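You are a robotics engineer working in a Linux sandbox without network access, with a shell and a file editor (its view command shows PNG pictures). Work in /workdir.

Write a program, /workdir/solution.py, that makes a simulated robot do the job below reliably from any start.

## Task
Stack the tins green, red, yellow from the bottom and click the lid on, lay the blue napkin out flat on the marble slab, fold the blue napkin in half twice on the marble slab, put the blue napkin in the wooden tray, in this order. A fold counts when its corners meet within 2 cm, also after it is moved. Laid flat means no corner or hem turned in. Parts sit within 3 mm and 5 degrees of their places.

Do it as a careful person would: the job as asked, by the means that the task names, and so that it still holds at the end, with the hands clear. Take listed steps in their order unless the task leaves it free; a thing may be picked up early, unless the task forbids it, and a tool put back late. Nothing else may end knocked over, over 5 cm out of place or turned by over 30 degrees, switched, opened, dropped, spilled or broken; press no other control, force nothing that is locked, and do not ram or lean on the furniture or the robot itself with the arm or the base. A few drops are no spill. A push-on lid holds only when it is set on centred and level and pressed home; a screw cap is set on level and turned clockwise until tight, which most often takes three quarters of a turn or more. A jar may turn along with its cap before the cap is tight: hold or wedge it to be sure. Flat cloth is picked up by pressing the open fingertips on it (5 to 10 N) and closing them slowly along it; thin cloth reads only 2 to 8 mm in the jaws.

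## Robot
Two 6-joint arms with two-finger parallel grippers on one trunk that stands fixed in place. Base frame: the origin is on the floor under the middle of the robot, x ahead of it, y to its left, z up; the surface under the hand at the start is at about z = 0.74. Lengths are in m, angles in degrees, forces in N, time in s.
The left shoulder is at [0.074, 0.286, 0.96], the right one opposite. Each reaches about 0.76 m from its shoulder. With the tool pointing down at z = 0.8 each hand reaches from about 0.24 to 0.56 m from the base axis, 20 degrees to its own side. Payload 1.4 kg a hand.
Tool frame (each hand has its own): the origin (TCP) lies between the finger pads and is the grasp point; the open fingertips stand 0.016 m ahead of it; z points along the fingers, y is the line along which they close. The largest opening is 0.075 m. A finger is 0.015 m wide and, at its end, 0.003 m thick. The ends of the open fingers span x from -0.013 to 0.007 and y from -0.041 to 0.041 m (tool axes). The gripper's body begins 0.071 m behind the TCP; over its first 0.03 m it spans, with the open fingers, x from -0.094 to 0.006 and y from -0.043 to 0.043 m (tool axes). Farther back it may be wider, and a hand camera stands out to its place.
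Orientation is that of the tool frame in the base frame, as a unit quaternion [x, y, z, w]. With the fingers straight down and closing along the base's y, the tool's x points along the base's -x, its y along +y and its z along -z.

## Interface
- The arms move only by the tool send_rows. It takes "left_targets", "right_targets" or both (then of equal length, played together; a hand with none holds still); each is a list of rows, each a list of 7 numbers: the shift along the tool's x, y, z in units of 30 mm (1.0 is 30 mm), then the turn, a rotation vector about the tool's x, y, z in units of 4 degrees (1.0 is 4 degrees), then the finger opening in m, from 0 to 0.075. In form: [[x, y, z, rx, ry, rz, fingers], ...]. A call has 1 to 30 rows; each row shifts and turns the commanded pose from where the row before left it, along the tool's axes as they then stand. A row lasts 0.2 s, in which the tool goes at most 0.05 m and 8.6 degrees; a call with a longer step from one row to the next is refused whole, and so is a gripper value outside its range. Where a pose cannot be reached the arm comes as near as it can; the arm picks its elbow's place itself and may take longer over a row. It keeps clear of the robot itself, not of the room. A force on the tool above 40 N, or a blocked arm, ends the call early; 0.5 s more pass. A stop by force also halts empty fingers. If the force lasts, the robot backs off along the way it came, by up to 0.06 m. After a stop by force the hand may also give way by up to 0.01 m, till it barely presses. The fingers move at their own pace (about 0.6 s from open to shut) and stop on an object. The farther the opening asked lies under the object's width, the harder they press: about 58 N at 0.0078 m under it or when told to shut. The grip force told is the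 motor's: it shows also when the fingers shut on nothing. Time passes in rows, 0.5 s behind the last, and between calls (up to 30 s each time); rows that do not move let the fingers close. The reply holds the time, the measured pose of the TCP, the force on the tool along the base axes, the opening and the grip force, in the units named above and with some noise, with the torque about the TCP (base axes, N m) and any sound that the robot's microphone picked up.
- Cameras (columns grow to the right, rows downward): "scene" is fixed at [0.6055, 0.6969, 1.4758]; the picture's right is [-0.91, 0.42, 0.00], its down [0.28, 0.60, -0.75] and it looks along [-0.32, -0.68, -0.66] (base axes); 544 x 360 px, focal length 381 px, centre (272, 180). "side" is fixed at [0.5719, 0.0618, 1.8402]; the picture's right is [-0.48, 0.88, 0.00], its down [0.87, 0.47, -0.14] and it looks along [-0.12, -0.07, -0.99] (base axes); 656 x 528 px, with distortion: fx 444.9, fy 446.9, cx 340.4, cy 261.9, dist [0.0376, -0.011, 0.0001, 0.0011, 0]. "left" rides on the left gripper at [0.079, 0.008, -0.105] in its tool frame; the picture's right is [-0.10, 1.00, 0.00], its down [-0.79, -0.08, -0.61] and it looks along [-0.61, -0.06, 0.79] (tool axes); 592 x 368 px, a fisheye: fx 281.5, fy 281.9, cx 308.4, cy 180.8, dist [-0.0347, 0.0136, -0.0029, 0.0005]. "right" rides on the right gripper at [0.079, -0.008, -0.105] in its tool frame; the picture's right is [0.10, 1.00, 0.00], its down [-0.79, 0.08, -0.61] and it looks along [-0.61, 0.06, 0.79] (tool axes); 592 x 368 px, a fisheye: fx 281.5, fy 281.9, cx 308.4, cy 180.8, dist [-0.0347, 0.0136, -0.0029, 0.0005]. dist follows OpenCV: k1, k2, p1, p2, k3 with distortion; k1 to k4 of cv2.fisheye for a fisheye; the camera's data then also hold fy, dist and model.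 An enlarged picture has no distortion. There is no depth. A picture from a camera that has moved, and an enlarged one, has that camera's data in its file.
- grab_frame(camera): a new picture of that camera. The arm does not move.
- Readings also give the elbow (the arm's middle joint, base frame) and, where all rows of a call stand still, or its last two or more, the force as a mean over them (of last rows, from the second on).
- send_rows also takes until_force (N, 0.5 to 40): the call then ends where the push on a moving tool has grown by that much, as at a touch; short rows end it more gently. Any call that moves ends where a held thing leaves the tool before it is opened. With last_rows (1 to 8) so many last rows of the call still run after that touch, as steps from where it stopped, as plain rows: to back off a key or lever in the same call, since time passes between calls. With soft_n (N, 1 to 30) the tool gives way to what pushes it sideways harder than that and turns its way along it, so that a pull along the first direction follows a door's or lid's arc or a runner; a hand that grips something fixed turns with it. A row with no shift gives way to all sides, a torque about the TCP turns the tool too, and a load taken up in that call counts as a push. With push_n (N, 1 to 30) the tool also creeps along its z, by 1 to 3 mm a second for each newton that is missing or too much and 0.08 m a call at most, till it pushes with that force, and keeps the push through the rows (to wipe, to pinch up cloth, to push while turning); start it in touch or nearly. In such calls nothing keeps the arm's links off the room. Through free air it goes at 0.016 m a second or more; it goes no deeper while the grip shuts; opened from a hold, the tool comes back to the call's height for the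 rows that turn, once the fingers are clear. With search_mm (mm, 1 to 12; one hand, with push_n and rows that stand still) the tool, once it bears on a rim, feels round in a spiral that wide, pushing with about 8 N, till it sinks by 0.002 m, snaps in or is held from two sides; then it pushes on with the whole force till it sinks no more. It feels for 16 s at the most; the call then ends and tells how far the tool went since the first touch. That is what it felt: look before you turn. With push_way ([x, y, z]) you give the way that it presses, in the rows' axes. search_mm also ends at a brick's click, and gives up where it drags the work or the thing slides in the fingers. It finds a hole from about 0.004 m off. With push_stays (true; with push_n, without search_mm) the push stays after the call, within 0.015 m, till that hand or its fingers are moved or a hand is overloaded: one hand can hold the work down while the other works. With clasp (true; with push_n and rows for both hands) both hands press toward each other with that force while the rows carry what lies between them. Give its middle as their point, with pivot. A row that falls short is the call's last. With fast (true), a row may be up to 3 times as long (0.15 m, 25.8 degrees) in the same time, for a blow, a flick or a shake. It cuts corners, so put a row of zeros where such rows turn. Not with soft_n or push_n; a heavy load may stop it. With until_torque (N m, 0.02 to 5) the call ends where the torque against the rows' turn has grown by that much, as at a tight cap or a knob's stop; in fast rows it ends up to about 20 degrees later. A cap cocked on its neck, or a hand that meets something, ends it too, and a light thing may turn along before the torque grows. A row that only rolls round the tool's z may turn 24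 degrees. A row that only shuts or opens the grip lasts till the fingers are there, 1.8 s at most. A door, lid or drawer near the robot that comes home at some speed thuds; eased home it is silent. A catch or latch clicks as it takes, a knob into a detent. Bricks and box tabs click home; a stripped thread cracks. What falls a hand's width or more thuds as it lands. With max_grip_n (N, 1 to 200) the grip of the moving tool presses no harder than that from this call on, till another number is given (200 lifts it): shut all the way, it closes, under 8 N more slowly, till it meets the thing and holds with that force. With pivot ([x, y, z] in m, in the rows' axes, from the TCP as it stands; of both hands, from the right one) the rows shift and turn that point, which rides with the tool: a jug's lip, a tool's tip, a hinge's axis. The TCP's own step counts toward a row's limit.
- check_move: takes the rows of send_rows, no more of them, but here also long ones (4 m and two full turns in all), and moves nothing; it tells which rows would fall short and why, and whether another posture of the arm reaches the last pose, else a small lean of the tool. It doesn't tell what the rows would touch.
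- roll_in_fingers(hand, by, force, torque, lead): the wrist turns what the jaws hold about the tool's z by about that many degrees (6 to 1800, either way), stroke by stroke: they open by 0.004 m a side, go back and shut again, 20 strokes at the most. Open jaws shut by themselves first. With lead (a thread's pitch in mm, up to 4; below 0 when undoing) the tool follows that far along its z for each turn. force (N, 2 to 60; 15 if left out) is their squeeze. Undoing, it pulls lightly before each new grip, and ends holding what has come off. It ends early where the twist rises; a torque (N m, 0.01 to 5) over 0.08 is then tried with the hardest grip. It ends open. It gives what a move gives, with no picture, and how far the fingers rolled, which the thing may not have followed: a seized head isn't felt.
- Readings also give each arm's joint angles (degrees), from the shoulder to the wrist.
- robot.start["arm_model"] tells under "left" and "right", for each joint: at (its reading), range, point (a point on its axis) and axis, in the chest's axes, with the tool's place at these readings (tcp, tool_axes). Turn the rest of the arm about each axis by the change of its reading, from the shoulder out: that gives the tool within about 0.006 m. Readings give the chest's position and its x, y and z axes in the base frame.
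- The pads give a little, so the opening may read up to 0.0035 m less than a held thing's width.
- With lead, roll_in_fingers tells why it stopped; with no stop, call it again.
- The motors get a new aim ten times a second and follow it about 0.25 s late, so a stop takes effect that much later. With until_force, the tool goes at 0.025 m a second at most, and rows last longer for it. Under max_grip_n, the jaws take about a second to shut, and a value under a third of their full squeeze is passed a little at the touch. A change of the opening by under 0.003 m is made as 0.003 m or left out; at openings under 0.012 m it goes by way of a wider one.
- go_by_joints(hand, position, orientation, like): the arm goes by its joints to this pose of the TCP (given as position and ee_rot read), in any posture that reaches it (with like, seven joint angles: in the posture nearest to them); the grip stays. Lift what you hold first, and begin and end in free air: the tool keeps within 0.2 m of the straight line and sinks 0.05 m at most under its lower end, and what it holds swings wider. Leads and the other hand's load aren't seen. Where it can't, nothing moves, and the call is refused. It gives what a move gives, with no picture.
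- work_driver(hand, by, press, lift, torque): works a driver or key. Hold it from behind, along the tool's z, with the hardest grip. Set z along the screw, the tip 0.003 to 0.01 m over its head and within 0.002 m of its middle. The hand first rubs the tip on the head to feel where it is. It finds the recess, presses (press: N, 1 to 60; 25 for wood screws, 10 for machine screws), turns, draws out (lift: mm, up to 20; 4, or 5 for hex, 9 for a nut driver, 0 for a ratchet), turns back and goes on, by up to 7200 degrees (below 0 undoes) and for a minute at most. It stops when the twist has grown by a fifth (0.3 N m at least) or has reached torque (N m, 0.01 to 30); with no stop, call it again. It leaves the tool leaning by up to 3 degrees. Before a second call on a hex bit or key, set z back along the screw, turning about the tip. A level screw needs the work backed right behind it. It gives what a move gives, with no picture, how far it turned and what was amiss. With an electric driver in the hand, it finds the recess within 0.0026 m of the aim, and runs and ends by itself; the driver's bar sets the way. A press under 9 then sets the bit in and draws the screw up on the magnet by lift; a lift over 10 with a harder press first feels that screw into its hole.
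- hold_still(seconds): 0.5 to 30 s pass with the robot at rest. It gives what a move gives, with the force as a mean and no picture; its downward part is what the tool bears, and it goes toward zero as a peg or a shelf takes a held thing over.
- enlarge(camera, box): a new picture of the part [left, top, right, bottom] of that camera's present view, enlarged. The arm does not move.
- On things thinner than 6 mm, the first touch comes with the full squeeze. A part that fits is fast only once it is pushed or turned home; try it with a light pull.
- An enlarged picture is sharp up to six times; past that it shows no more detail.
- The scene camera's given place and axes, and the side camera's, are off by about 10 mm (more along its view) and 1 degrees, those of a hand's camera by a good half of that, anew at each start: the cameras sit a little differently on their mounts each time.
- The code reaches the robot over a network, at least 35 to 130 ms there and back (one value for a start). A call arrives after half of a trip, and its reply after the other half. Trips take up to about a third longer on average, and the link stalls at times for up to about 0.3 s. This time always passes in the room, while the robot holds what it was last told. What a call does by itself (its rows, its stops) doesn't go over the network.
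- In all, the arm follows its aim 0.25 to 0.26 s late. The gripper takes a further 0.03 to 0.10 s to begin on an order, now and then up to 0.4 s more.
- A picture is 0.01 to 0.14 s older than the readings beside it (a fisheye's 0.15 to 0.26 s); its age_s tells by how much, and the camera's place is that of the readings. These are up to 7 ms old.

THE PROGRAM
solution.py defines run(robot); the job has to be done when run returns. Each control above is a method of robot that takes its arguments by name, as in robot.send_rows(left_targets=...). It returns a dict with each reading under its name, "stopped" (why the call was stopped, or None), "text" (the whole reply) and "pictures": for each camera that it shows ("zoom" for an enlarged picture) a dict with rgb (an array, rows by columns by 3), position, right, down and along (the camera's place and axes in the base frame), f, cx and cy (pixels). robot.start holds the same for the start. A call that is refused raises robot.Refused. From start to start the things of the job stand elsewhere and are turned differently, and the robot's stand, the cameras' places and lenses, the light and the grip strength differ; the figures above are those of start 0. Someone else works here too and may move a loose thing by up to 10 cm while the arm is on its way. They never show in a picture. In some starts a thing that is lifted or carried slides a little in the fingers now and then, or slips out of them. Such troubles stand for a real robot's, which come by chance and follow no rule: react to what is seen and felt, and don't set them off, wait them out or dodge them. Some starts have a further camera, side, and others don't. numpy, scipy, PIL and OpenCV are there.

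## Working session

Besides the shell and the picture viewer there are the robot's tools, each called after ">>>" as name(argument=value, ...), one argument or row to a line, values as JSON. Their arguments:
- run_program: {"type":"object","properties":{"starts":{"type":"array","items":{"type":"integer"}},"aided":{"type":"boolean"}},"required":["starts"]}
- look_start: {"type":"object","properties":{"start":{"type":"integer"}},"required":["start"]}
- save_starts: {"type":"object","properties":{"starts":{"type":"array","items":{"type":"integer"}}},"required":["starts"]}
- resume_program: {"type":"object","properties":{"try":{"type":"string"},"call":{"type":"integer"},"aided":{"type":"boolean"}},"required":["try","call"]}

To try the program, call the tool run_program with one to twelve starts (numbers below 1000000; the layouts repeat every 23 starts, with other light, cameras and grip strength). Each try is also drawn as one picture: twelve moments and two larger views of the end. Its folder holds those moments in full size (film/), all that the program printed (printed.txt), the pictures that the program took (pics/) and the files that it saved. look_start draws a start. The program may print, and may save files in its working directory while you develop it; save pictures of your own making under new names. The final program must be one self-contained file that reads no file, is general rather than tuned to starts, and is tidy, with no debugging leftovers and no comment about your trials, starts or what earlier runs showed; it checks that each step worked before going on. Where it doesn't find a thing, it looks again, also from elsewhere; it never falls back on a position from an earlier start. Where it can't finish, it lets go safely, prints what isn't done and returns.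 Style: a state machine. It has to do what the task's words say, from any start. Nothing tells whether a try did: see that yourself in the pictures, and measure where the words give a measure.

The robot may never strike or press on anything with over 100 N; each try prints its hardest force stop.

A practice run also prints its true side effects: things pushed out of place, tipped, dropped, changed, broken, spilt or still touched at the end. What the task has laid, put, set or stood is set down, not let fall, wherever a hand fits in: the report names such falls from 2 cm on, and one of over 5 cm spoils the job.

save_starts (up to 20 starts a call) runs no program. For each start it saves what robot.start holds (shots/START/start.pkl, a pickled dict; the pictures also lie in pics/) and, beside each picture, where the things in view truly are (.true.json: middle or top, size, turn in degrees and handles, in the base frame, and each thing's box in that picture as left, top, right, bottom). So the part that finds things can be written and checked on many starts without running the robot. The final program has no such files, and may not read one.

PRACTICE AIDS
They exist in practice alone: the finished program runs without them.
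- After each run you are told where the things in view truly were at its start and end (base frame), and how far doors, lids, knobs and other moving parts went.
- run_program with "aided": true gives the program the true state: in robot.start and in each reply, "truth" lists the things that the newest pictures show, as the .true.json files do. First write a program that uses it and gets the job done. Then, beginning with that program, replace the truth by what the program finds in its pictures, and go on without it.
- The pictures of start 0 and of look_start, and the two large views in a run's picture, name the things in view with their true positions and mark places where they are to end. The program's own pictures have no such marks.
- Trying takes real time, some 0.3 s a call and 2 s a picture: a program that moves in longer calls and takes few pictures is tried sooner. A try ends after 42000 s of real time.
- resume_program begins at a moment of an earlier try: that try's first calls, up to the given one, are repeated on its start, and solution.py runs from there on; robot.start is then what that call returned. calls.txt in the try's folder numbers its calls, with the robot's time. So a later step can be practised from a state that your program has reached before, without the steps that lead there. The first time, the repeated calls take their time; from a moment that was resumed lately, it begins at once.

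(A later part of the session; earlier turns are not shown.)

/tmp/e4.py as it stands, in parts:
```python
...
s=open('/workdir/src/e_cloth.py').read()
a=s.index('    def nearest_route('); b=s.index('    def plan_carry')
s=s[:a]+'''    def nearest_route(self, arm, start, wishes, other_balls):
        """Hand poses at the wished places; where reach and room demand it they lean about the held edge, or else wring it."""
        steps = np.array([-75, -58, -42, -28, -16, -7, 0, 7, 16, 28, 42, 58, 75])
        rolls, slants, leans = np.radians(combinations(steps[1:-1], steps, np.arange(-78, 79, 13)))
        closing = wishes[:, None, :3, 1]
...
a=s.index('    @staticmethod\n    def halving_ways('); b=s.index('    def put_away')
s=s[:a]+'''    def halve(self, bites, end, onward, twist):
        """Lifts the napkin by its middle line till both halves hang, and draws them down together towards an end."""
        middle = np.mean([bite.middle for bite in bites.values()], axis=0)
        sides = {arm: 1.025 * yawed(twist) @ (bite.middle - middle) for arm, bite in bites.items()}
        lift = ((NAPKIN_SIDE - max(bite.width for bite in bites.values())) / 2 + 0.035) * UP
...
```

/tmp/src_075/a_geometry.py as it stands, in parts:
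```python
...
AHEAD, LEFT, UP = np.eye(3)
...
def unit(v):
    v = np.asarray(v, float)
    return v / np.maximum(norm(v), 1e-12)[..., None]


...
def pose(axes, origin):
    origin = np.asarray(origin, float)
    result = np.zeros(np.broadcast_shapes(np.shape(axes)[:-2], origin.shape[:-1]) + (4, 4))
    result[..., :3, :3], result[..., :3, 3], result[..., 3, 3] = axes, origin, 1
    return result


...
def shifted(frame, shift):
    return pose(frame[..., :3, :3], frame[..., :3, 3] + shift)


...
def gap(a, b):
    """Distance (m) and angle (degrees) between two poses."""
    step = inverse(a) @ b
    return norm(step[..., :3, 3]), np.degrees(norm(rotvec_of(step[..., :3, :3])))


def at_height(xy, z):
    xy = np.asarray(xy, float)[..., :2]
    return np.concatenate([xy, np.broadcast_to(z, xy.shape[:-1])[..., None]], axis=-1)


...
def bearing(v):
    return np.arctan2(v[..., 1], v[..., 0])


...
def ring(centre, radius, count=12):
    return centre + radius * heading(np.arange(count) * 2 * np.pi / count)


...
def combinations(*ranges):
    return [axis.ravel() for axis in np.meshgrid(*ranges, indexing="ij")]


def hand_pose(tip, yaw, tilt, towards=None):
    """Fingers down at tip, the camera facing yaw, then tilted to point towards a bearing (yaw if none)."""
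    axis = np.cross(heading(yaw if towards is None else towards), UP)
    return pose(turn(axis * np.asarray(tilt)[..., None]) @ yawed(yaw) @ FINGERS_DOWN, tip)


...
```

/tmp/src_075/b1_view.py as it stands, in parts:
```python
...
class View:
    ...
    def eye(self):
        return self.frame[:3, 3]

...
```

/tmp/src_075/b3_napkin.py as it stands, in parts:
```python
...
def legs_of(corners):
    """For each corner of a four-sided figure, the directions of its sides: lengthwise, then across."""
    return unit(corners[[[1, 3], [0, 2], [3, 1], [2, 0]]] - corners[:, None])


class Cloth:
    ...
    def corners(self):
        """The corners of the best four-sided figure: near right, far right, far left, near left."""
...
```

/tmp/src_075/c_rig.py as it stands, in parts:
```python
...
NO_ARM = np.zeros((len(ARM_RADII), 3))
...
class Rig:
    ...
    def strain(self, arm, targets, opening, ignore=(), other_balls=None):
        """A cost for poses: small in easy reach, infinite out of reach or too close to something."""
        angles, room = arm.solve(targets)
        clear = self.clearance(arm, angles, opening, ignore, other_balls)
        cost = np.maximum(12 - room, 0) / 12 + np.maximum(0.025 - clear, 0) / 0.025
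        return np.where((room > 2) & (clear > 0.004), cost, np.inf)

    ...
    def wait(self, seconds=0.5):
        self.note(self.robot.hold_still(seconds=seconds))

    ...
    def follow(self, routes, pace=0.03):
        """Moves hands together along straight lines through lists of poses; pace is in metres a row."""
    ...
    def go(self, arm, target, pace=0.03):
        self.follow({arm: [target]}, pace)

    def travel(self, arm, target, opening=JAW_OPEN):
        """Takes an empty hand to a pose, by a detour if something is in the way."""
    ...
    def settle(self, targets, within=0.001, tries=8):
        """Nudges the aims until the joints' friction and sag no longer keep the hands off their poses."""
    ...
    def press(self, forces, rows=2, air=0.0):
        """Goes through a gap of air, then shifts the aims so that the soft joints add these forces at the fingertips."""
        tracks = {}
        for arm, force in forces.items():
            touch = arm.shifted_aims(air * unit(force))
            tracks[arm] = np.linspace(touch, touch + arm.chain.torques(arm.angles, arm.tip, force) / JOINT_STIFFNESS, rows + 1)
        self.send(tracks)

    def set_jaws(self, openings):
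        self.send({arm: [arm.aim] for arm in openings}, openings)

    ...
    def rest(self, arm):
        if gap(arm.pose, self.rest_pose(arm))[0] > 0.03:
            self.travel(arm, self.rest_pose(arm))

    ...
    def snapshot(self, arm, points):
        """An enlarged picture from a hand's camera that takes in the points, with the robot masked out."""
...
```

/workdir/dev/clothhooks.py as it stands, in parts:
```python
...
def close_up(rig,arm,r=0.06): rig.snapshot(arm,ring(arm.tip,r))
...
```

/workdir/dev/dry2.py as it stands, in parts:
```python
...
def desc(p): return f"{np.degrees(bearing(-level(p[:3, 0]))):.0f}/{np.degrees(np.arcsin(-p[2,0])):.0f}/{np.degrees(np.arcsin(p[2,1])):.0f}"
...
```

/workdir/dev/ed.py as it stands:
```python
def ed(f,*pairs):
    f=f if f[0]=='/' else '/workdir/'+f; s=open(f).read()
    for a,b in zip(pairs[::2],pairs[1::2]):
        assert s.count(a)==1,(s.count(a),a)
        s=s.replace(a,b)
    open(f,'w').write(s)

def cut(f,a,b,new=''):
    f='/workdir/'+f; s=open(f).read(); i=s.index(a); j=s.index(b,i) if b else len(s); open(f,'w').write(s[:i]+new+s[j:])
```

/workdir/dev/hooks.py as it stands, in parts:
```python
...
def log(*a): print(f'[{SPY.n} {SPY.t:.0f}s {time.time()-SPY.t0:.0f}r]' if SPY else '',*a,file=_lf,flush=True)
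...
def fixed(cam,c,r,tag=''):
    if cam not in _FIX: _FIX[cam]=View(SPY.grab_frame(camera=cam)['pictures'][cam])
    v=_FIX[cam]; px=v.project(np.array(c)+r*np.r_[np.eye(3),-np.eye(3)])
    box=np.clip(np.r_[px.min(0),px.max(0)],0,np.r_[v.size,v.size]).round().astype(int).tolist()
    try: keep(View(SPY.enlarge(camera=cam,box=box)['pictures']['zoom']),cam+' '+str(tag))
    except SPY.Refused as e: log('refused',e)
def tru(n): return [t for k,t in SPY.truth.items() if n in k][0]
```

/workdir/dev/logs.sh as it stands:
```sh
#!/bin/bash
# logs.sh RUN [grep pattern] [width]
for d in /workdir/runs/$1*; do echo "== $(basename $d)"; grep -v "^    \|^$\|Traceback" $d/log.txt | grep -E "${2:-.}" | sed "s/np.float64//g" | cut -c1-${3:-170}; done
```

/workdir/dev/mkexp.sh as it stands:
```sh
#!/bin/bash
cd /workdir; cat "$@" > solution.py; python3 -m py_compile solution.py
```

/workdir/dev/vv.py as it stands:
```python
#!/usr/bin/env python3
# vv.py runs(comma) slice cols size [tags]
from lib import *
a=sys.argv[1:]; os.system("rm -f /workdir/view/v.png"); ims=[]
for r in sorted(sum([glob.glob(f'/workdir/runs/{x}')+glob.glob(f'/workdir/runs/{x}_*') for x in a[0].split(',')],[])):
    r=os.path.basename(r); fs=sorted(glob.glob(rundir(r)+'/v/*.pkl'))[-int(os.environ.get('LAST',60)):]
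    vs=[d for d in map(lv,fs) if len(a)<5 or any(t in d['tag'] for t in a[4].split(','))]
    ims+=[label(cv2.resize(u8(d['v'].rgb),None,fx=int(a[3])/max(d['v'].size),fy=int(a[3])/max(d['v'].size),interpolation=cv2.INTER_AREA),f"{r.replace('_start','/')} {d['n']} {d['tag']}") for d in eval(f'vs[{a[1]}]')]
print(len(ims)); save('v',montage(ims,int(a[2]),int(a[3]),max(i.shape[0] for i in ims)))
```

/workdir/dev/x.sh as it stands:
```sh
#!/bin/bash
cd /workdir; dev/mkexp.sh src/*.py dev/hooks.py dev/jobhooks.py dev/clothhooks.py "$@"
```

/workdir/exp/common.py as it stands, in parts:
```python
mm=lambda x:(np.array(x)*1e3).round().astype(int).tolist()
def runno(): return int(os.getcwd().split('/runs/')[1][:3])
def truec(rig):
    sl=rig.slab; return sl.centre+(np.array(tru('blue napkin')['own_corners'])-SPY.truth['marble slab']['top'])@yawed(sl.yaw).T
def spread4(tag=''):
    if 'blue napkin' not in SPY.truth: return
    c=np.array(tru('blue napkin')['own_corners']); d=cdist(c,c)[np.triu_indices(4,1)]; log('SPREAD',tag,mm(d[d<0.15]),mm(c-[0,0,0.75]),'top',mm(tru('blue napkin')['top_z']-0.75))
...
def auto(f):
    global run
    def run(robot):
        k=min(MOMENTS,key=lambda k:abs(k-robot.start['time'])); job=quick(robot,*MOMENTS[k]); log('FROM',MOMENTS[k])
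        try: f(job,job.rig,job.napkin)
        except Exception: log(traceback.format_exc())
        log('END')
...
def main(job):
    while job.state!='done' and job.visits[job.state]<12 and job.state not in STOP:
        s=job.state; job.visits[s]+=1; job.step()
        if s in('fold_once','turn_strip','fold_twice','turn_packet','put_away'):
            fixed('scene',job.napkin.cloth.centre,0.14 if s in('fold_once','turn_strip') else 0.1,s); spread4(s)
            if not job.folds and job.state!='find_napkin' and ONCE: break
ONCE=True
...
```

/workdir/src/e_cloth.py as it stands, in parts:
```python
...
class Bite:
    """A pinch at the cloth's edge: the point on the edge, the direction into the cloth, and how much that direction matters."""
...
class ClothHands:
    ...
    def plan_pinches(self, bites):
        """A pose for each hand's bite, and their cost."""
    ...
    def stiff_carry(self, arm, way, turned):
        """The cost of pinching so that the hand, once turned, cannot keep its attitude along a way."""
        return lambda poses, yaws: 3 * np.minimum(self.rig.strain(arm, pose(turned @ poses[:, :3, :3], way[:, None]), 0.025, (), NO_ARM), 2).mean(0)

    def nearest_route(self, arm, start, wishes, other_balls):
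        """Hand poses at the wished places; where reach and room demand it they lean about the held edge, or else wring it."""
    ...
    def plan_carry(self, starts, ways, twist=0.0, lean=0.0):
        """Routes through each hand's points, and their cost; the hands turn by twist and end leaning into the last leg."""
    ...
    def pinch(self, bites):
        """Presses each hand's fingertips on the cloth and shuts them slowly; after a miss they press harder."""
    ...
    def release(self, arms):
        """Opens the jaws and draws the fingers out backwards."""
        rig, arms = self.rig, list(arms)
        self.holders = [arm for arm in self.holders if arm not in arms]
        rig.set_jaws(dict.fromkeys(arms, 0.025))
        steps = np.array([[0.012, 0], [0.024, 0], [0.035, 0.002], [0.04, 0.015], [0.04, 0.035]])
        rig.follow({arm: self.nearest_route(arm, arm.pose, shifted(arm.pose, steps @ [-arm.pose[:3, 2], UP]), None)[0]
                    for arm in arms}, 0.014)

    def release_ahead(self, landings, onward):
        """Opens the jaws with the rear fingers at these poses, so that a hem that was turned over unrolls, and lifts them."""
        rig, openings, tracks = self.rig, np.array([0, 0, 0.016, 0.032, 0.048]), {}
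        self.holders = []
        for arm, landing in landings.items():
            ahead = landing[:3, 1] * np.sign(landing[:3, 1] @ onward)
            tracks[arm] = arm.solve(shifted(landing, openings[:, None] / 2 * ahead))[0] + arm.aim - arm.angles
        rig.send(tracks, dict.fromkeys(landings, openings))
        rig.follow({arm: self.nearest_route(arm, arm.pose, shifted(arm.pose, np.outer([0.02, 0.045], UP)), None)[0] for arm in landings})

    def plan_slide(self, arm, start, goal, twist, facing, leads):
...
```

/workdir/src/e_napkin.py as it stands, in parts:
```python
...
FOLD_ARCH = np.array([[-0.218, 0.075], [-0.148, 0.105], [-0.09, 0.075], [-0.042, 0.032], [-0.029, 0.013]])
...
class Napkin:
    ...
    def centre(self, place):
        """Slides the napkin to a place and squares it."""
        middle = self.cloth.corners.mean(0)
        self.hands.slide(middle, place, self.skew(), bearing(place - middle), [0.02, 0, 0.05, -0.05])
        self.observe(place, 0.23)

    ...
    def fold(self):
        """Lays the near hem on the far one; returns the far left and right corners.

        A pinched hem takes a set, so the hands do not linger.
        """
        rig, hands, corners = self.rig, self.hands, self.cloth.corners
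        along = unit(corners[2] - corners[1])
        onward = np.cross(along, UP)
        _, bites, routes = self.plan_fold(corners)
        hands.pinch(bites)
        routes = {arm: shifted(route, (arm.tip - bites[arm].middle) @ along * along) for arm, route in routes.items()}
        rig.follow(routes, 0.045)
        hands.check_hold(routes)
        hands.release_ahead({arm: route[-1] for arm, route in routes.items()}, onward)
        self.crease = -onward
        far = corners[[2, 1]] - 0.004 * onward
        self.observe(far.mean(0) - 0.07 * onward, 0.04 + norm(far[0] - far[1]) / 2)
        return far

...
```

View /workdir/view/v.png

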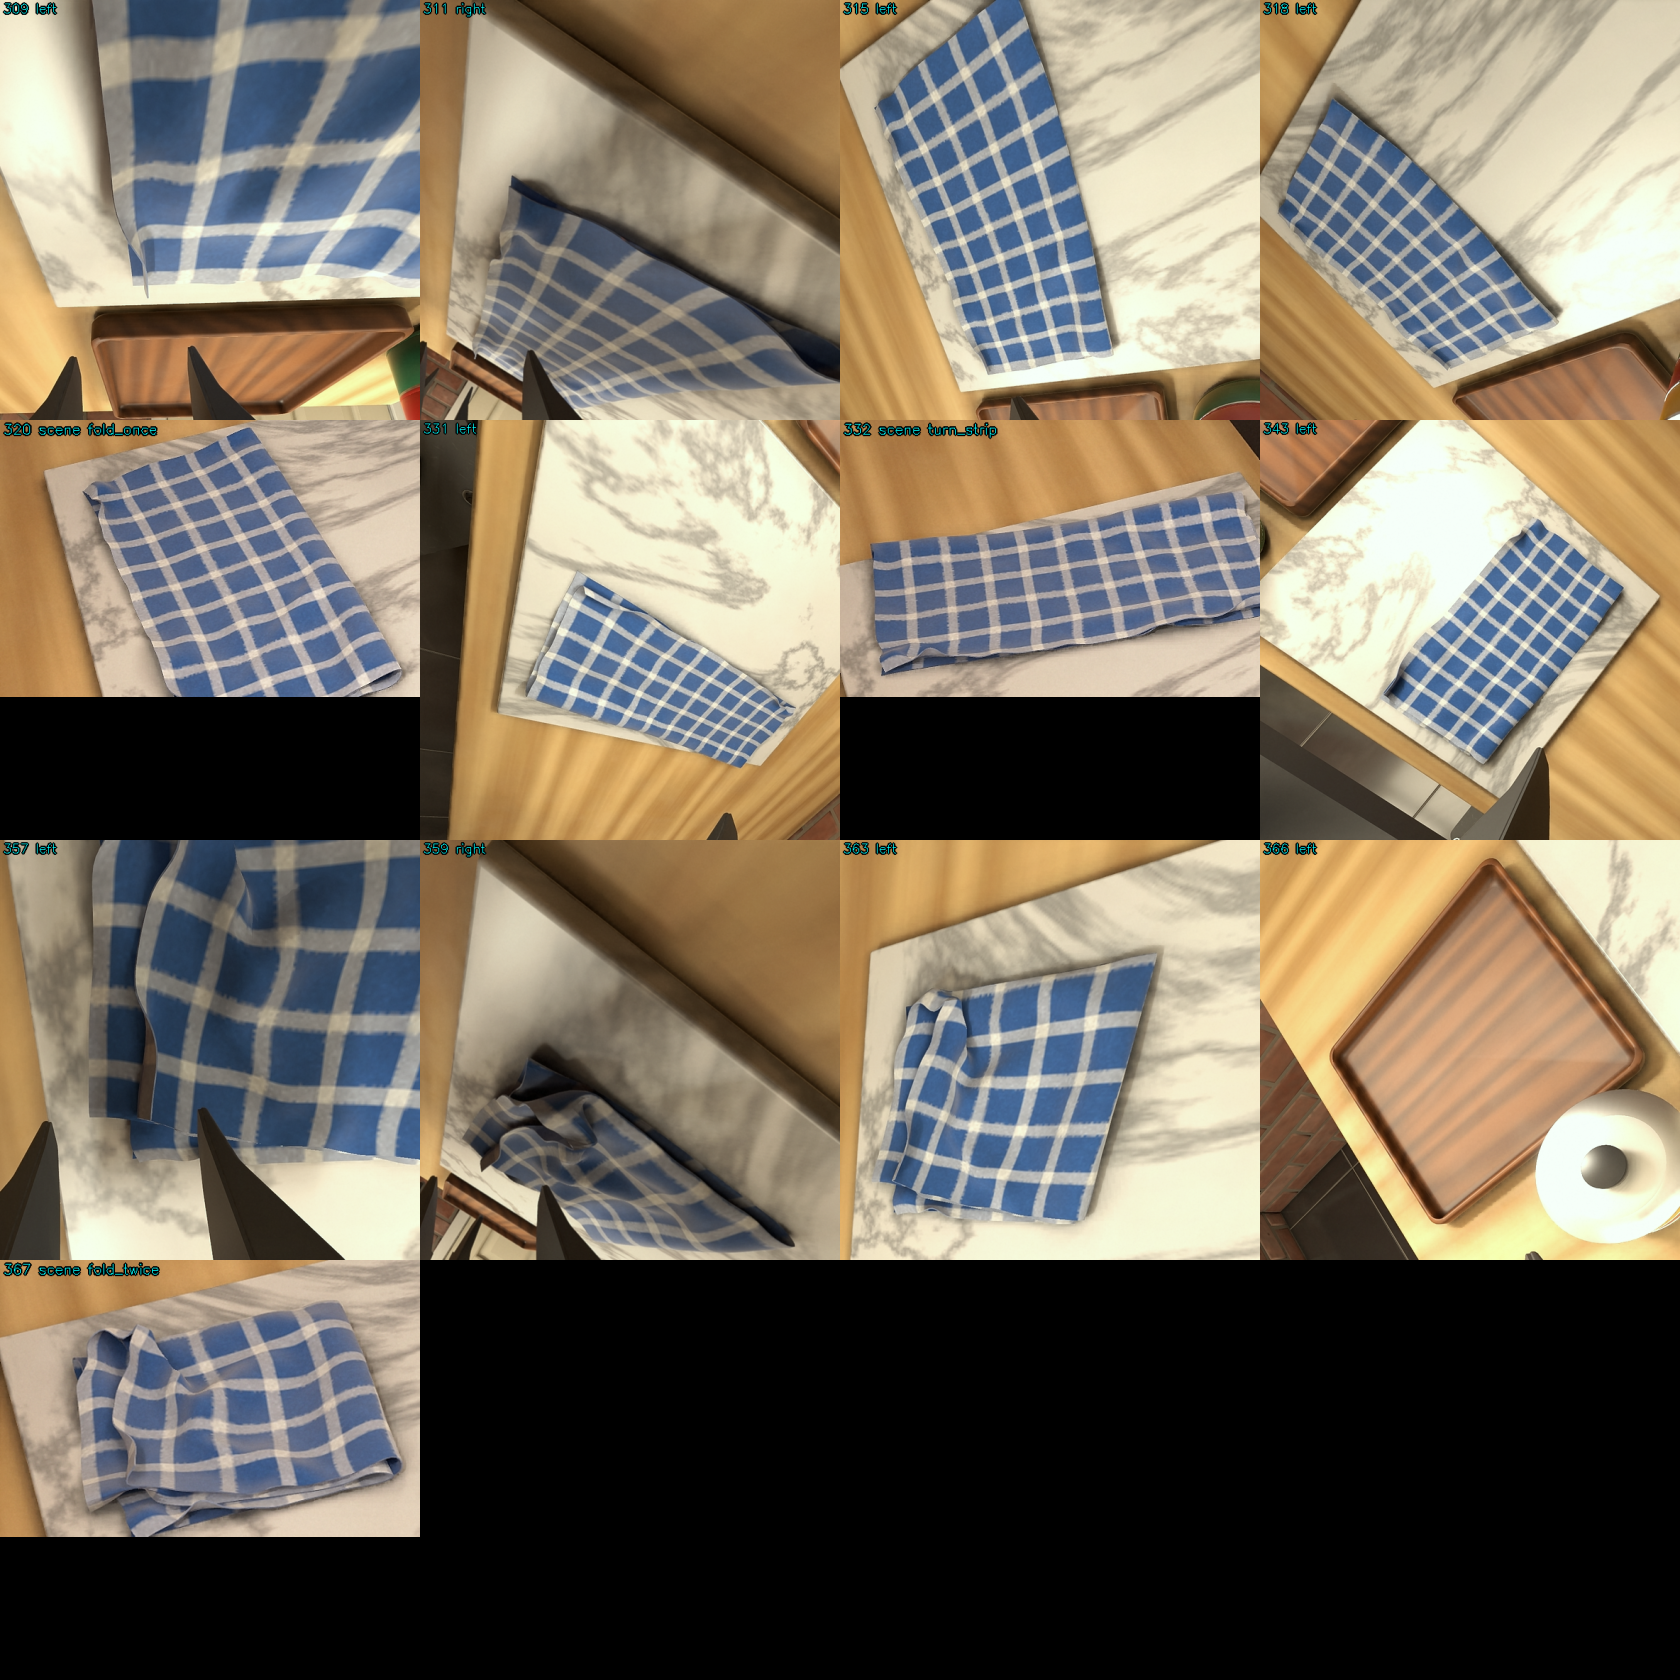

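```bash
cd /workdir && python3 - <<'EOF'
import sys; sys.path.insert(0,'dev')
from ed import *
ed('src/e_napkin.py','''        routes = {arm: shifted(route, (arm.tip - bites[arm].middle) @ along * along) for arm, route in routes.items()}
''','','''        along = unit(corners[2] - corners[1])
        onward = np.cross(along, UP)
        _, bites, routes''','''        onward = unit(np.cross(corners[2] - corners[1], UP))
        _, bites, routes''')
ed('src/e_cloth.py','''        rig.follow({arm: self.nearest_route(arm, arm.pose, shifted(arm.pose, np.outer([0.02, 0.045], UP)), None)[0] for arm in landings})
''','''        self.withdraw(landings)
''','''        steps = np.array([[0.012, 0], [0.024, 0], [0.035, 0.002], [0.04, 0.015], [0.04, 0.035]])
        rig.follow({arm: self.nearest_route(arm, arm.pose, shifted(arm.pose, steps @ [-arm.pose[:3, 2], UP]), None)[0]
                    for arm in arms}, 0.014)
''','''        self.withdraw(arms)

    def withdraw(self, arms):
        steps = np.array([[0.012, 0], [0.024, 0], [0.035, 0.002], [0.04, 0.015], [0.04, 0.035]])
        self.rig.follow({arm: self.nearest_route(arm, arm.pose, shifted(arm.pose, steps @ [-arm.pose[:3, 2], UP]), None)[0]
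                         for arm in arms}, 0.014)
''')
ed('exp/common.py',"if not job.folds and job.state!='find_napkin' and ONCE: break","if ONCE and (s=='put_away' or not job.folds and job.state!='find_napkin'): break")
EOF
echo "moment('076_start15',343)" >> exp/common.py
cat > exp/i.py <<'EOF'
def spot_pose(rig,arm,p,facing):
    yaws,tilts=combinations(facing+np.radians([90,-90]),np.radians(np.arange(-42,46,6)))
    poses=hand_pose(p,yaws,tilts)@pose(np.eye(3),-np.clip(0.05*tilts,-0.008,0.006)[:,None]*AHEAD)
    return poses[np.argmin(sum(rig.strain(arm,shifted(poses,l*UP),0.02,(),NO_ARM) for l in (0,0.035))+tilts**2)]
def iron_test(job,rig,n):
    c=truec(rig); a=rig.left; z=rig.slab.centre[2]
    p=spot_pose(rig,a,at_height(c[0]+[0.008,0.0,0],z),np.pi/2); log(desc(p))
    rig.travel(a,shifted(p,[0,-0.025,0.04]),0.0)
    for t in (0.5,4,10):
        rig.go(a,shifted(p,[0,-0.025,0.009]),0.015); rig.settle({a:shifted(p,[0,-0.025,0.009])},0.0015,2)
        rig.go(a,shifted(p,[0,0,0.008]),0.008); rig.settle({a:shifted(p,[0,0,0.008])},0.0015,1); rig.press({a:-8*UP},2,0.003); rig.wait(t); log('tip',mm(a.tip)); spread4('pressed')
        rig.follow({a:[shifted(a.pose,0.003*UP),shifted(p,[0,0,0.035]),shifted(p,[0,-0.025,0.035])]},0.015); close_up(rig,a,0.07); spread4(f'after {t}')
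    fixed('scene',n.cloth.centre,0.14)
    co=n.cloth.corners
    for u,t in ((0.06,6),(0.5,15)):
        p=spot_pose(rig,a,at_height(co[0]+u*(co[1]-co[0])+0.003*LEFT,z),np.pi/2); log(desc(p))
        rig.travel(a,shifted(p,0.04*UP),0.0); rig.go(a,shifted(p,0.012*UP),0.015); rig.settle({a:shifted(p,0.012*UP)},0.0015,2); rig.press({a:-8*UP},2,0.006); rig.wait(t); log('tip',mm(a.tip)); close_up(rig,a,0.07)
        rig.follow({a:[shifted(a.pose,0.003*UP),shifted(p,0.05*UP)]},0.015); close_up(rig,a,0.07); spread4('crease')
    rig.rest(a); fixed('scene',n.cloth.centre,0.14)
auto(iron_test)
EOF
dev/x.sh exp/common.py exp/i.py; python3 -c "import solution"
```

```text
(no output)
```

>>> resume_program(
  try="076_start15",
  call=343,
  aided=true,
)

```text
start 15: the program ran to its end; ended at 568 s after 55 calls; force stops 0; side effects: none; picture: runs/077_start15/film.png
truly, at the start (base frame, m): green tiffin tin middle [0.295, 0.54, 0.763], turned -90.0 degrees; red tiffin tin middle [0.307, 0.056, 0.763], turned -113.0 degrees; yellow tiffin tin middle [0.277, 0.66, 0.763], turned 119.0 degrees; tiffin lid middle [0.272, -0.083, 0.754], turned 131.0 degrees; blue napkin middle [0.556, 0.024, 0.76], its own corners [[0.559, 0.053, 0.741], [0.631, -0.002, 0.742], [0.59, 0.061, 0.778], [0.464, 0.024, 0.741]], 21% lying open; marble slab top [0.41, 0.29, 0.75], turned -90.0 degrees; lunch tray top [0.468, 0.6, 0.745], turned -89.0 degrees; wooden tray middle [0.468, 0.6, 0.751], turned -89.0 degrees
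truly, at the end (base frame, m): green tiffin tin middle [0.295, 0.54, 0.763], turned -90.0 degrees; red tiffin tin middle [0.295, 0.541, 0.803], turned -43.0 degrees; yellow tiffin tin middle [0.295, 0.542, 0.843], turned 121.0 degrees; tiffin lid middle [0.295, 0.542, 0.874], turned -148.0 degrees; blue napkin middle [0.403, 0.228, 0.752], its own corners [[0.253, 0.301, 0.761], [0.245, 0.299, 0.751], [0.556, 0.302, 0.751], [0.552, 0.302, 0.753]], 49% lying open; marble slab top [0.41, 0.29, 0.75], turned -90.0 degrees; lunch tray top [0.468, 0.6, 0.745], turned -89.0 degrees; wooden tray middle [0.468, 0.6, 0.751], turned -89.0 degrees
```

```bash
cd /workdir; dev/logs.sh 077 "." 200; cd dev; python3 vv.py 077 : 5 340
```

```text
== 077_start15
23:31:52
[343 477s 0r] FROM ('076_start15', 343, 343)
[343 477s 0r] yaw -0 z [-0.31  0.   -0.95]
[351 489s 18r] tip [259, 292, 755]
[351 489s 18r] SPREAD pressed [10, 4] [[253, 303, 4], [245, 298, 1], [556, 302, 1], [552, 302, 3]] top 16
[354 492s 24r] SPREAD after 0.5 [12, 4] [[252, 300, 11], [245, 298, 1], [556, 302, 1], [552, 302, 3]] top 16
[361 503s 46r] tip [260, 293, 755]
[361 503s 46r] SPREAD pressed [10, 4] [[254, 304, 4], [246, 299, 1], [556, 302, 1], [552, 302, 3]] top 16
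[364 506s 51r] SPREAD after 4 [13, 4] [[253, 300, 11], [245, 299, 1], [556, 302, 1], [552, 302, 3]] top 16
[370 522s 87r] tip [261, 292, 755]
[370 522s 87r] SPREAD pressed [10, 4] [[255, 305, 4], [247, 299, 1], [556, 302, 1], [552, 302, 3]] top 16
[373 525s 93r] SPREAD after 10 [13, 4] [[253, 301, 11], [245, 299, 1], [556, 302, 1], [552, 302, 3]] top 16
[375 525s 94r] yaw -0 z [-0.21  0.   -0.98]
[381 537s 125r] tip [266, 158, 754]
[386 541s 137r] SPREAD crease [13, 4] [[253, 301, 11], [245, 299, 1], [556, 302, 1], [552, 302, 3]] top 14
[386 541s 137r] yaw -0 z [ 0.  0. -1.]
[391 561s 195r] tip [407, 158, 752]
[396 565s 206r] SPREAD crease [13, 4] [[253, 301, 11], [245, 299, 1], [556, 302, 1], [552, 302, 3]] top 14
[398 568s 208r] END
9
```

View /workdir/view/v.png

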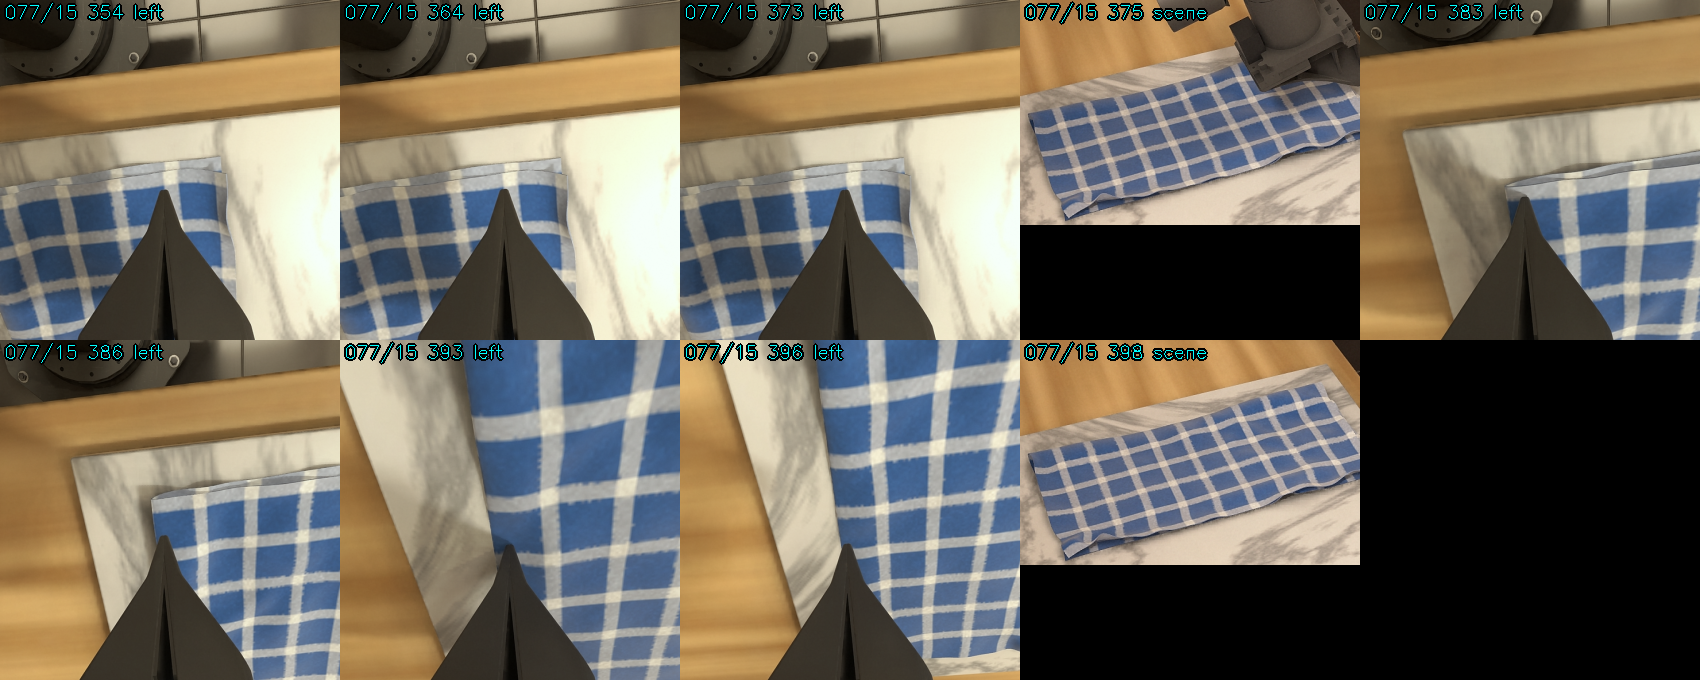

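```bash
cd /workdir && mkdir -p runs/077_start15/ck && cp runs/076_start15/ck/0343.pkl runs/077_start15/ck/ && echo "moment('077_start15',343,354)" >> exp/common.py
cat > exp/j.py <<'EOF'
def spot_pose(rig,arm,p,facing):
    yaws,tilts=combinations(facing+np.radians([90,-90]),np.radians(np.arange(-42,46,6)))
    poses=hand_pose(p,yaws,tilts)@pose(np.eye(3),-np.clip(0.05*tilts,-0.008,0.006)[:,None]*AHEAD)
    return poses[np.argmin(sum(rig.strain(arm,shifted(poses,l*UP),0.02,(),NO_ARM) for l in (0,0.035))+tilts**2+gap(poses,arm.pose)[1]/1000)]
def relc(rig,tag,ref=2):
    c=truec(rig); d=cdist(c,c).max(); log('REL',tag,mm(c-at_height(c[ref],rig.slab.centre[2])),'max3',mm(d),'max2',mm(cdist(c[:,:2],c[:,:2]).max()),'ref',mm(c[ref,:2]),'top',mm(tru('blue napkin')['top_z']-0.75))
def smooth(rig,a,corner,on,side,z=0.014):
    p=spot_pose(rig,a,corner+0.012*side-0.006*on,bearing(on)); s=lambda u,z:shifted(p,u*on+z*UP)
    rig.travel(a,s(-0.035,0.045),0.0); rig.go(a,s(-0.035,z+0.002),0.015); rig.settle({a:s(-0.035,z+0.001)},0.0015,2)
    rig.go(a,s(0,z),0.008); rig.settle({a:s(0,z)},0.0015,1); rig.press({a:-6*UP},2,0.004); relc(rig,'pressed')
    rig.follow({a:[shifted(a.pose,0.003*UP),s(0,0.045)]},0.015); rig.set_jaws({a:0.06}); rig.snapshot(a,ring(corner,0.07)); relc(rig,'smoothed')
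def fold2(job,rig,n,ins=(0.02,0.02),depth=0.028,short=0.0,zl=0.006):
    h=n.hands; corners=n.cloth.corners; near,far,legs=corners[[3,0]],corners[[2,1]],legs_of(corners)[:,1]; inward,on=np.cross(legs[:2],UP); bites,ways={},{}
    relc(rig,'start'); log('est',mm(corners))
    for arm,start,end,inset in zip(rig.arms,near,far-(0.004+short+depth-0.028)*on,np.array(ins)*[-1,1][:len(ins)]):
        bites[arm]=Bite(start+inset*legs[0],inward,20.0,depth)
        way=end+inset*legs[1]+np.r_[FOLD_ARCH,[[-0.005,0.015]]]@[on,UP]; way[-3:,2]+=zl
        ways[arm]=np.array([bites[arm].middle+0.025*inward+0.035*UP,*way]); bites[arm].later=h.stiff_carry(arm,way[[1,-1]],np.eye(3))
    poses,_=h.plan_pinches(bites); routes={a:r[:-1] for a,r in h.plan_carry(poses,ways)[0].items()}
    h.pinch(bites); relc(rig,'pinched'); fixed('scene',near.mean(0),0.07)
    rig.follow(routes,0.045); fixed('scene',far.mean(0),0.08); h.release_ahead({a:r[-1] for a,r in routes.items()},on); relc(rig,'released')
    rig.rest(rig.right); smooth(rig,rig.left,at_height(truec(rig)[2],far[0,2]),on,-legs[1]); fixed('scene',far.mean(0)-0.06*on,0.08)
CASES={78:dict(),79:dict(ins=(0.02,0.045)),80:dict(ins=(0.05,0.02)),81:dict(ins=(0.075,))}
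auto(lambda j,r,n:(log('CASE',CASES[runno()]),fixed('scene',r.slab.centre,0.1),fold2(j,r,n,**CASES[runno()])))
EOF
dev/x.sh exp/common.py exp/j.py; python3 -c "import solution"
```

```text
(no output)
```

>>> resume_program(
  try="077_start15",
  call=354,
  aided=true,
)

```text
start 15: the program ran to its end; ended at 537 s after 32 calls; force stops 0; side effects: none; picture: runs/078_start15/film.png
truly, at the start (base frame, m): green tiffin tin middle [0.295, 0.54, 0.763], turned -90.0 degrees; red tiffin tin middle [0.307, 0.056, 0.763], turned -113.0 degrees; yellow tiffin tin middle [0.277, 0.66, 0.763], turned 119.0 degrees; tiffin lid middle [0.272, -0.083, 0.754], turned 131.0 degrees; blue napkin middle [0.556, 0.024, 0.76], its own corners [[0.559, 0.053, 0.741], [0.631, -0.002, 0.742], [0.59, 0.061, 0.778], [0.464, 0.024, 0.741]], 21% lying open; marble slab top [0.41, 0.29, 0.75], turned -90.0 degrees; lunch tray top [0.468, 0.6, 0.745], turned -89.0 degrees; wooden tray middle [0.468, 0.6, 0.751], turned -89.0 degrees
truly, at the end (base frame, m): green tiffin tin middle [0.295, 0.54, 0.763], turned -90.0 degrees; red tiffin tin middle [0.295, 0.541, 0.803], turned -43.0 degrees; yellow tiffin tin middle [0.295, 0.542, 0.843], turned 121.0 degrees; tiffin lid middle [0.295, 0.542, 0.874], turned -148.0 degrees; blue napkin middle [0.482, 0.221, 0.754], its own corners [[0.568, 0.289, 0.751], [0.547, 0.276, 0.769], [0.547, 0.299, 0.751], [0.549, 0.3, 0.751]], 26% lying open; marble slab top [0.41, 0.29, 0.75], turned -90.0 degrees; lunch tray top [0.468, 0.6, 0.745], turned -89.0 degrees; wooden tray middle [0.468, 0.6, 0.751], turned -89.0 degrees
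```

```bash
cd /workdir; dev/logs.sh 078 "CASE|est|drawn|REL|landed|REPLY|Error|Refused|Setback" 220
```

```text
== 078_start15
[354 492s 0r] CASE {}
[356 492s 1r] REL start [[-304, -2, 11], [-311, -4, 1], [0, 0, 1], [-4, 0, 3]] max3 311 max2 311 ref [557, 304] top 16
[356 492s 1r] est [[252, 155, 750], [567, 153, 750], [558, 303, 750], [249, 302, 750]]
[364 510s 31r]   drawn [('left', 3.2, [15, -11, 4], 'yaw 91 z [ 0.01 -0.31 -0.95]'), ('right', 1.8, [14, 3, 2], 'yaw 92 z [-0.    0.58 -0.82]')]
[364 510s 31r] REL pinched [[-276, -4, 28], [-278, -8, 3], [0, 0, 1], [-3, 0, 3]] max3 278 max2 278 ref [550, 301] top 28
[367 514s 50r]   landed [([-1, -5, 2], [0.04, -0.32, -0.95], [[0, 24, 23], [-1, 20, -2], [24, 26, -20], [25, 25, -19]]), ([-1, 8, 10], [0.26, 0.68, -0.69], [])]
[373 520s 69r] REL released [[21, -10, 1], [0, -25, 21], [0, 0, 1], [1, -1, 1]] max3 33 max2 26 ref [549, 301] top 29
[381 533s 87r] REL pressed [[21, -10, 1], [0, -23, 18], [0, 0, 0], [2, 1, 1]] max3 30 max2 25 ref [548, 301] top 29
[385 537s 95r] REL smoothed [[21, -10, 1], [0, -23, 19], [0, 0, 1], [2, 1, 1]] max3 31 max2 25 ref [548, 301] top 29
```

>>> resume_program(
  try="077_start15",
  call=354,
  aided=true,
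)

```text
start 15: the program ran to its end; ended at 539 s after 33 calls; force stops 0; side effects: none; picture: runs/079_start15/film.png
truly, at the start (base frame, m): green tiffin tin middle [0.295, 0.54, 0.763], turned -90.0 degrees; red tiffin tin middle [0.307, 0.056, 0.763], turned -113.0 degrees; yellow tiffin tin middle [0.277, 0.66, 0.763], turned 119.0 degrees; tiffin lid middle [0.272, -0.083, 0.754], turned 131.0 degrees; blue napkin middle [0.556, 0.024, 0.76], its own corners [[0.559, 0.053, 0.741], [0.631, -0.002, 0.742], [0.59, 0.061, 0.778], [0.464, 0.024, 0.741]], 21% lying open; marble slab top [0.41, 0.29, 0.75], turned -90.0 degrees; lunch tray top [0.468, 0.6, 0.745], turned -89.0 degrees; wooden tray middle [0.468, 0.6, 0.751], turned -89.0 degrees
truly, at the end (base frame, m): green tiffin tin middle [0.295, 0.54, 0.763], turned -90.0 degrees; red tiffin tin middle [0.295, 0.541, 0.803], turned -43.0 degrees; yellow tiffin tin middle [0.295, 0.542, 0.843], turned 121.0 degrees; tiffin lid middle [0.295, 0.542, 0.874], turned -148.0 degrees; blue napkin middle [0.477, 0.229, 0.754], its own corners [[0.568, 0.295, 0.759], [0.508, 0.3, 0.758], [0.544, 0.302, 0.751], [0.546, 0.304, 0.751]], 26% lying open; marble slab top [0.41, 0.29, 0.75], turned -90.0 degrees; lunch tray top [0.468, 0.6, 0.745], turned -89.0 degrees; wooden tray middle [0.468, 0.6, 0.751], turned -89.0 degrees
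```

>>> resume_program(
  try="077_start15",
  call=354,
  aided=true,
)

```text
start 15: the program ran to its end; ended at 537 s after 32 calls; force stops 0; side effects: none; picture: runs/080_start15/film.png
truly, at the start (base frame, m): green tiffin tin middle [0.295, 0.54, 0.763], turned -90.0 degrees; red tiffin tin middle [0.307, 0.056, 0.763], turned -113.0 degrees; yellow tiffin tin middle [0.277, 0.66, 0.763], turned 119.0 degrees; tiffin lid middle [0.272, -0.083, 0.754], turned 131.0 degrees; blue napkin middle [0.556, 0.024, 0.76], its own corners [[0.559, 0.053, 0.741], [0.631, -0.002, 0.742], [0.59, 0.061, 0.778], [0.464, 0.024, 0.741]], 21% lying open; marble slab top [0.41, 0.29, 0.75], turned -90.0 degrees; lunch tray top [0.468, 0.6, 0.745], turned -89.0 degrees; wooden tray middle [0.468, 0.6, 0.751], turned -89.0 degrees
truly, at the end (base frame, m): green tiffin tin middle [0.295, 0.54, 0.763], turned -90.0 degrees; red tiffin tin middle [0.295, 0.541, 0.803], turned -43.0 degrees; yellow tiffin tin middle [0.295, 0.542, 0.843], turned 121.0 degrees; tiffin lid middle [0.295, 0.542, 0.874], turned -148.0 degrees; blue napkin middle [0.487, 0.221, 0.754], its own corners [[0.558, 0.304, 0.761], [0.549, 0.294, 0.769], [0.544, 0.301, 0.751], [0.546, 0.302, 0.752]], 25% lying open; marble slab top [0.41, 0.29, 0.75], turned -90.0 degrees; lunch tray top [0.468, 0.6, 0.745], turned -89.0 degrees; wooden tray middle [0.468, 0.6, 0.751], turned -89.0 degrees
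```

>>> resume_program(
  try="077_start15",
  call=354,
  aided=true,
)

```text
start 15: the program ran to its end; ended at 521 s after 26 calls; force stops 0; side effects: none; picture: runs/081_start15/film.png
truly, at the start (base frame, m): green tiffin tin middle [0.295, 0.54, 0.763], turned -90.0 degrees; red tiffin tin middle [0.307, 0.056, 0.763], turned -113.0 degrees; yellow tiffin tin middle [0.277, 0.66, 0.763], turned 119.0 degrees; tiffin lid middle [0.272, -0.083, 0.754], turned 131.0 degrees; blue napkin middle [0.556, 0.024, 0.76], its own corners [[0.559, 0.053, 0.741], [0.631, -0.002, 0.742], [0.59, 0.061, 0.778], [0.464, 0.024, 0.741]], 21% lying open; marble slab top [0.41, 0.29, 0.75], turned -90.0 degrees; lunch tray top [0.468, 0.6, 0.745], turned -89.0 degrees; wooden tray middle [0.468, 0.6, 0.751], turned -89.0 degrees
truly, at the end (base frame, m): green tiffin tin middle [0.295, 0.54, 0.763], turned -90.0 degrees; red tiffin tin middle [0.295, 0.541, 0.803], turned -43.0 degrees; yellow tiffin tin middle [0.295, 0.542, 0.843], turned 121.0 degrees; tiffin lid middle [0.295, 0.542, 0.874], turned -148.0 degrees; blue napkin middle [0.484, 0.226, 0.754], its own corners [[0.556, 0.302, 0.751], [0.552, 0.301, 0.762], [0.548, 0.305, 0.751], [0.549, 0.307, 0.751]], 25% lying open; marble slab top [0.41, 0.29, 0.75], turned -90.0 degrees; lunch tray top [0.468, 0.6, 0.745], turned -89.0 degrees; wooden tray middle [0.468, 0.6, 0.751], turned -89.0 degrees
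```

```bash
cd /workdir; for r in 079 080 081; do dev/logs.sh $r "CASE|drawn|REL (pin|rel|smo)|landed|REPLY|Error|Refused|Setback" 200; done; cd dev; python3 vv.py 078,079,080,081 1: 6 320
```

```text
== 079_start15
[354 492s 0r] CASE {'ins': (0.02, 0.045)}
[365 511s 38r]   drawn [('left', 3.2, [16, -10, 5], 'yaw 91 z [ 0.01 -0.42 -0.91]'), ('right', 1.8, [12, 3, 3], 'yaw 92 z [-0.01  0.67 -0.75]')]
[365 511s 38r] REL pinched [[-272, -6, 5], [-272, -12, 2], [0, 0, 1], [-3, -1, 3]] max3 272 max2 272 ref [545, 305] top 17
[368 515s 60r]   landed [([-1, -4, 1], [0.04, -0.41, -0.91], [[-2, 25, -2], [-2, 20, -4], [19, 28, -19], [21, 28, -18]]), ([-1, 7, 9], [0.29, 0.65, -0.7], [])]
[374 521s 79r] REL released [[23, -7, 9], [-36, -5, 8], [0, 0, 1], [1, 1, 1]] max3 59 max2 59 ref [546, 304] top 29
[386 538s 112r] REL smoothed [[24, -7, 9], [-36, -2, 8], [0, 0, 1], [2, 2, 1]] max3 60 max2 60 ref [545, 304] top 29
== 080_start15
[354 492s 0r] CASE {'ins': (0.05, 0.02)}
[364 510s 39r]   drawn [('left', 3.8, [15, -8, 5], 'yaw 90 z [ 0.01 -0.41 -0.91]'), ('right', 1.8, [13, 2, 3], 'yaw 92 z [-0.01  0.66 -0.75]')]
[364 510s 39r] REL pinched [[-285, 1, 8], [-287, -13, 1], [0, 0, 1], [-3, 0, 3]] max3 287 max2 287 ref [549, 300] top 20
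[367 514s 61r]   landed [([2, -4, 3], [0.05, -0.41, -0.91], [[-11, 56, 2], [-11, 45, -8], [15, 56, -21], [17, 55, -20]]), ([2, 5, 9], [0.33, 0.69, -0.64], [])]
[373 520s 77r] REL released [[16, 3, 13], [5, -11, 23], [0, 0, 1], [2, -1, 1]] max3 25 max2 18 ref [545, 303] top 23
[385 537s 104r] REL smoothed [[14, 3, 11], [5, -7, 19], [0, 0, 1], [2, 1, 2]] max3 20 max2 14 ref [545, 303] top 23
== 081_start15
[354 492s 0r] CASE {'ins': (0.075,)}
[362 502s 23r]   drawn [('left', 3.5, [16, 2, 2], 'yaw -89 z [ 0.01  0.   -1.  ]')]
[362 502s 23r] REL pinched [[-299, -7, 25], [-309, -9, 1], [0, 0, 1], [-3, 0, 3]] max3 309 max2 309 ref [553, 304] top 25
[365 505s 37r]   landed [([-1, -4, 4], [0.04, 0.01, -1.0], [[7, 62, 21], [-55, 35, -19]])]
[369 510s 50r] REL released [[8, -6, 3], [1, -6, 22], [0, 0, 1], [0, 0, 1]] max3 22 max2 10 ref [550, 307] top 34
[379 520s 79r] REL smoothed [[8, -3, 1], [4, -4, 12], [0, 0, 1], [1, 2, 1]] max3 13 max2 9 ref [549, 307] top 33
23
```

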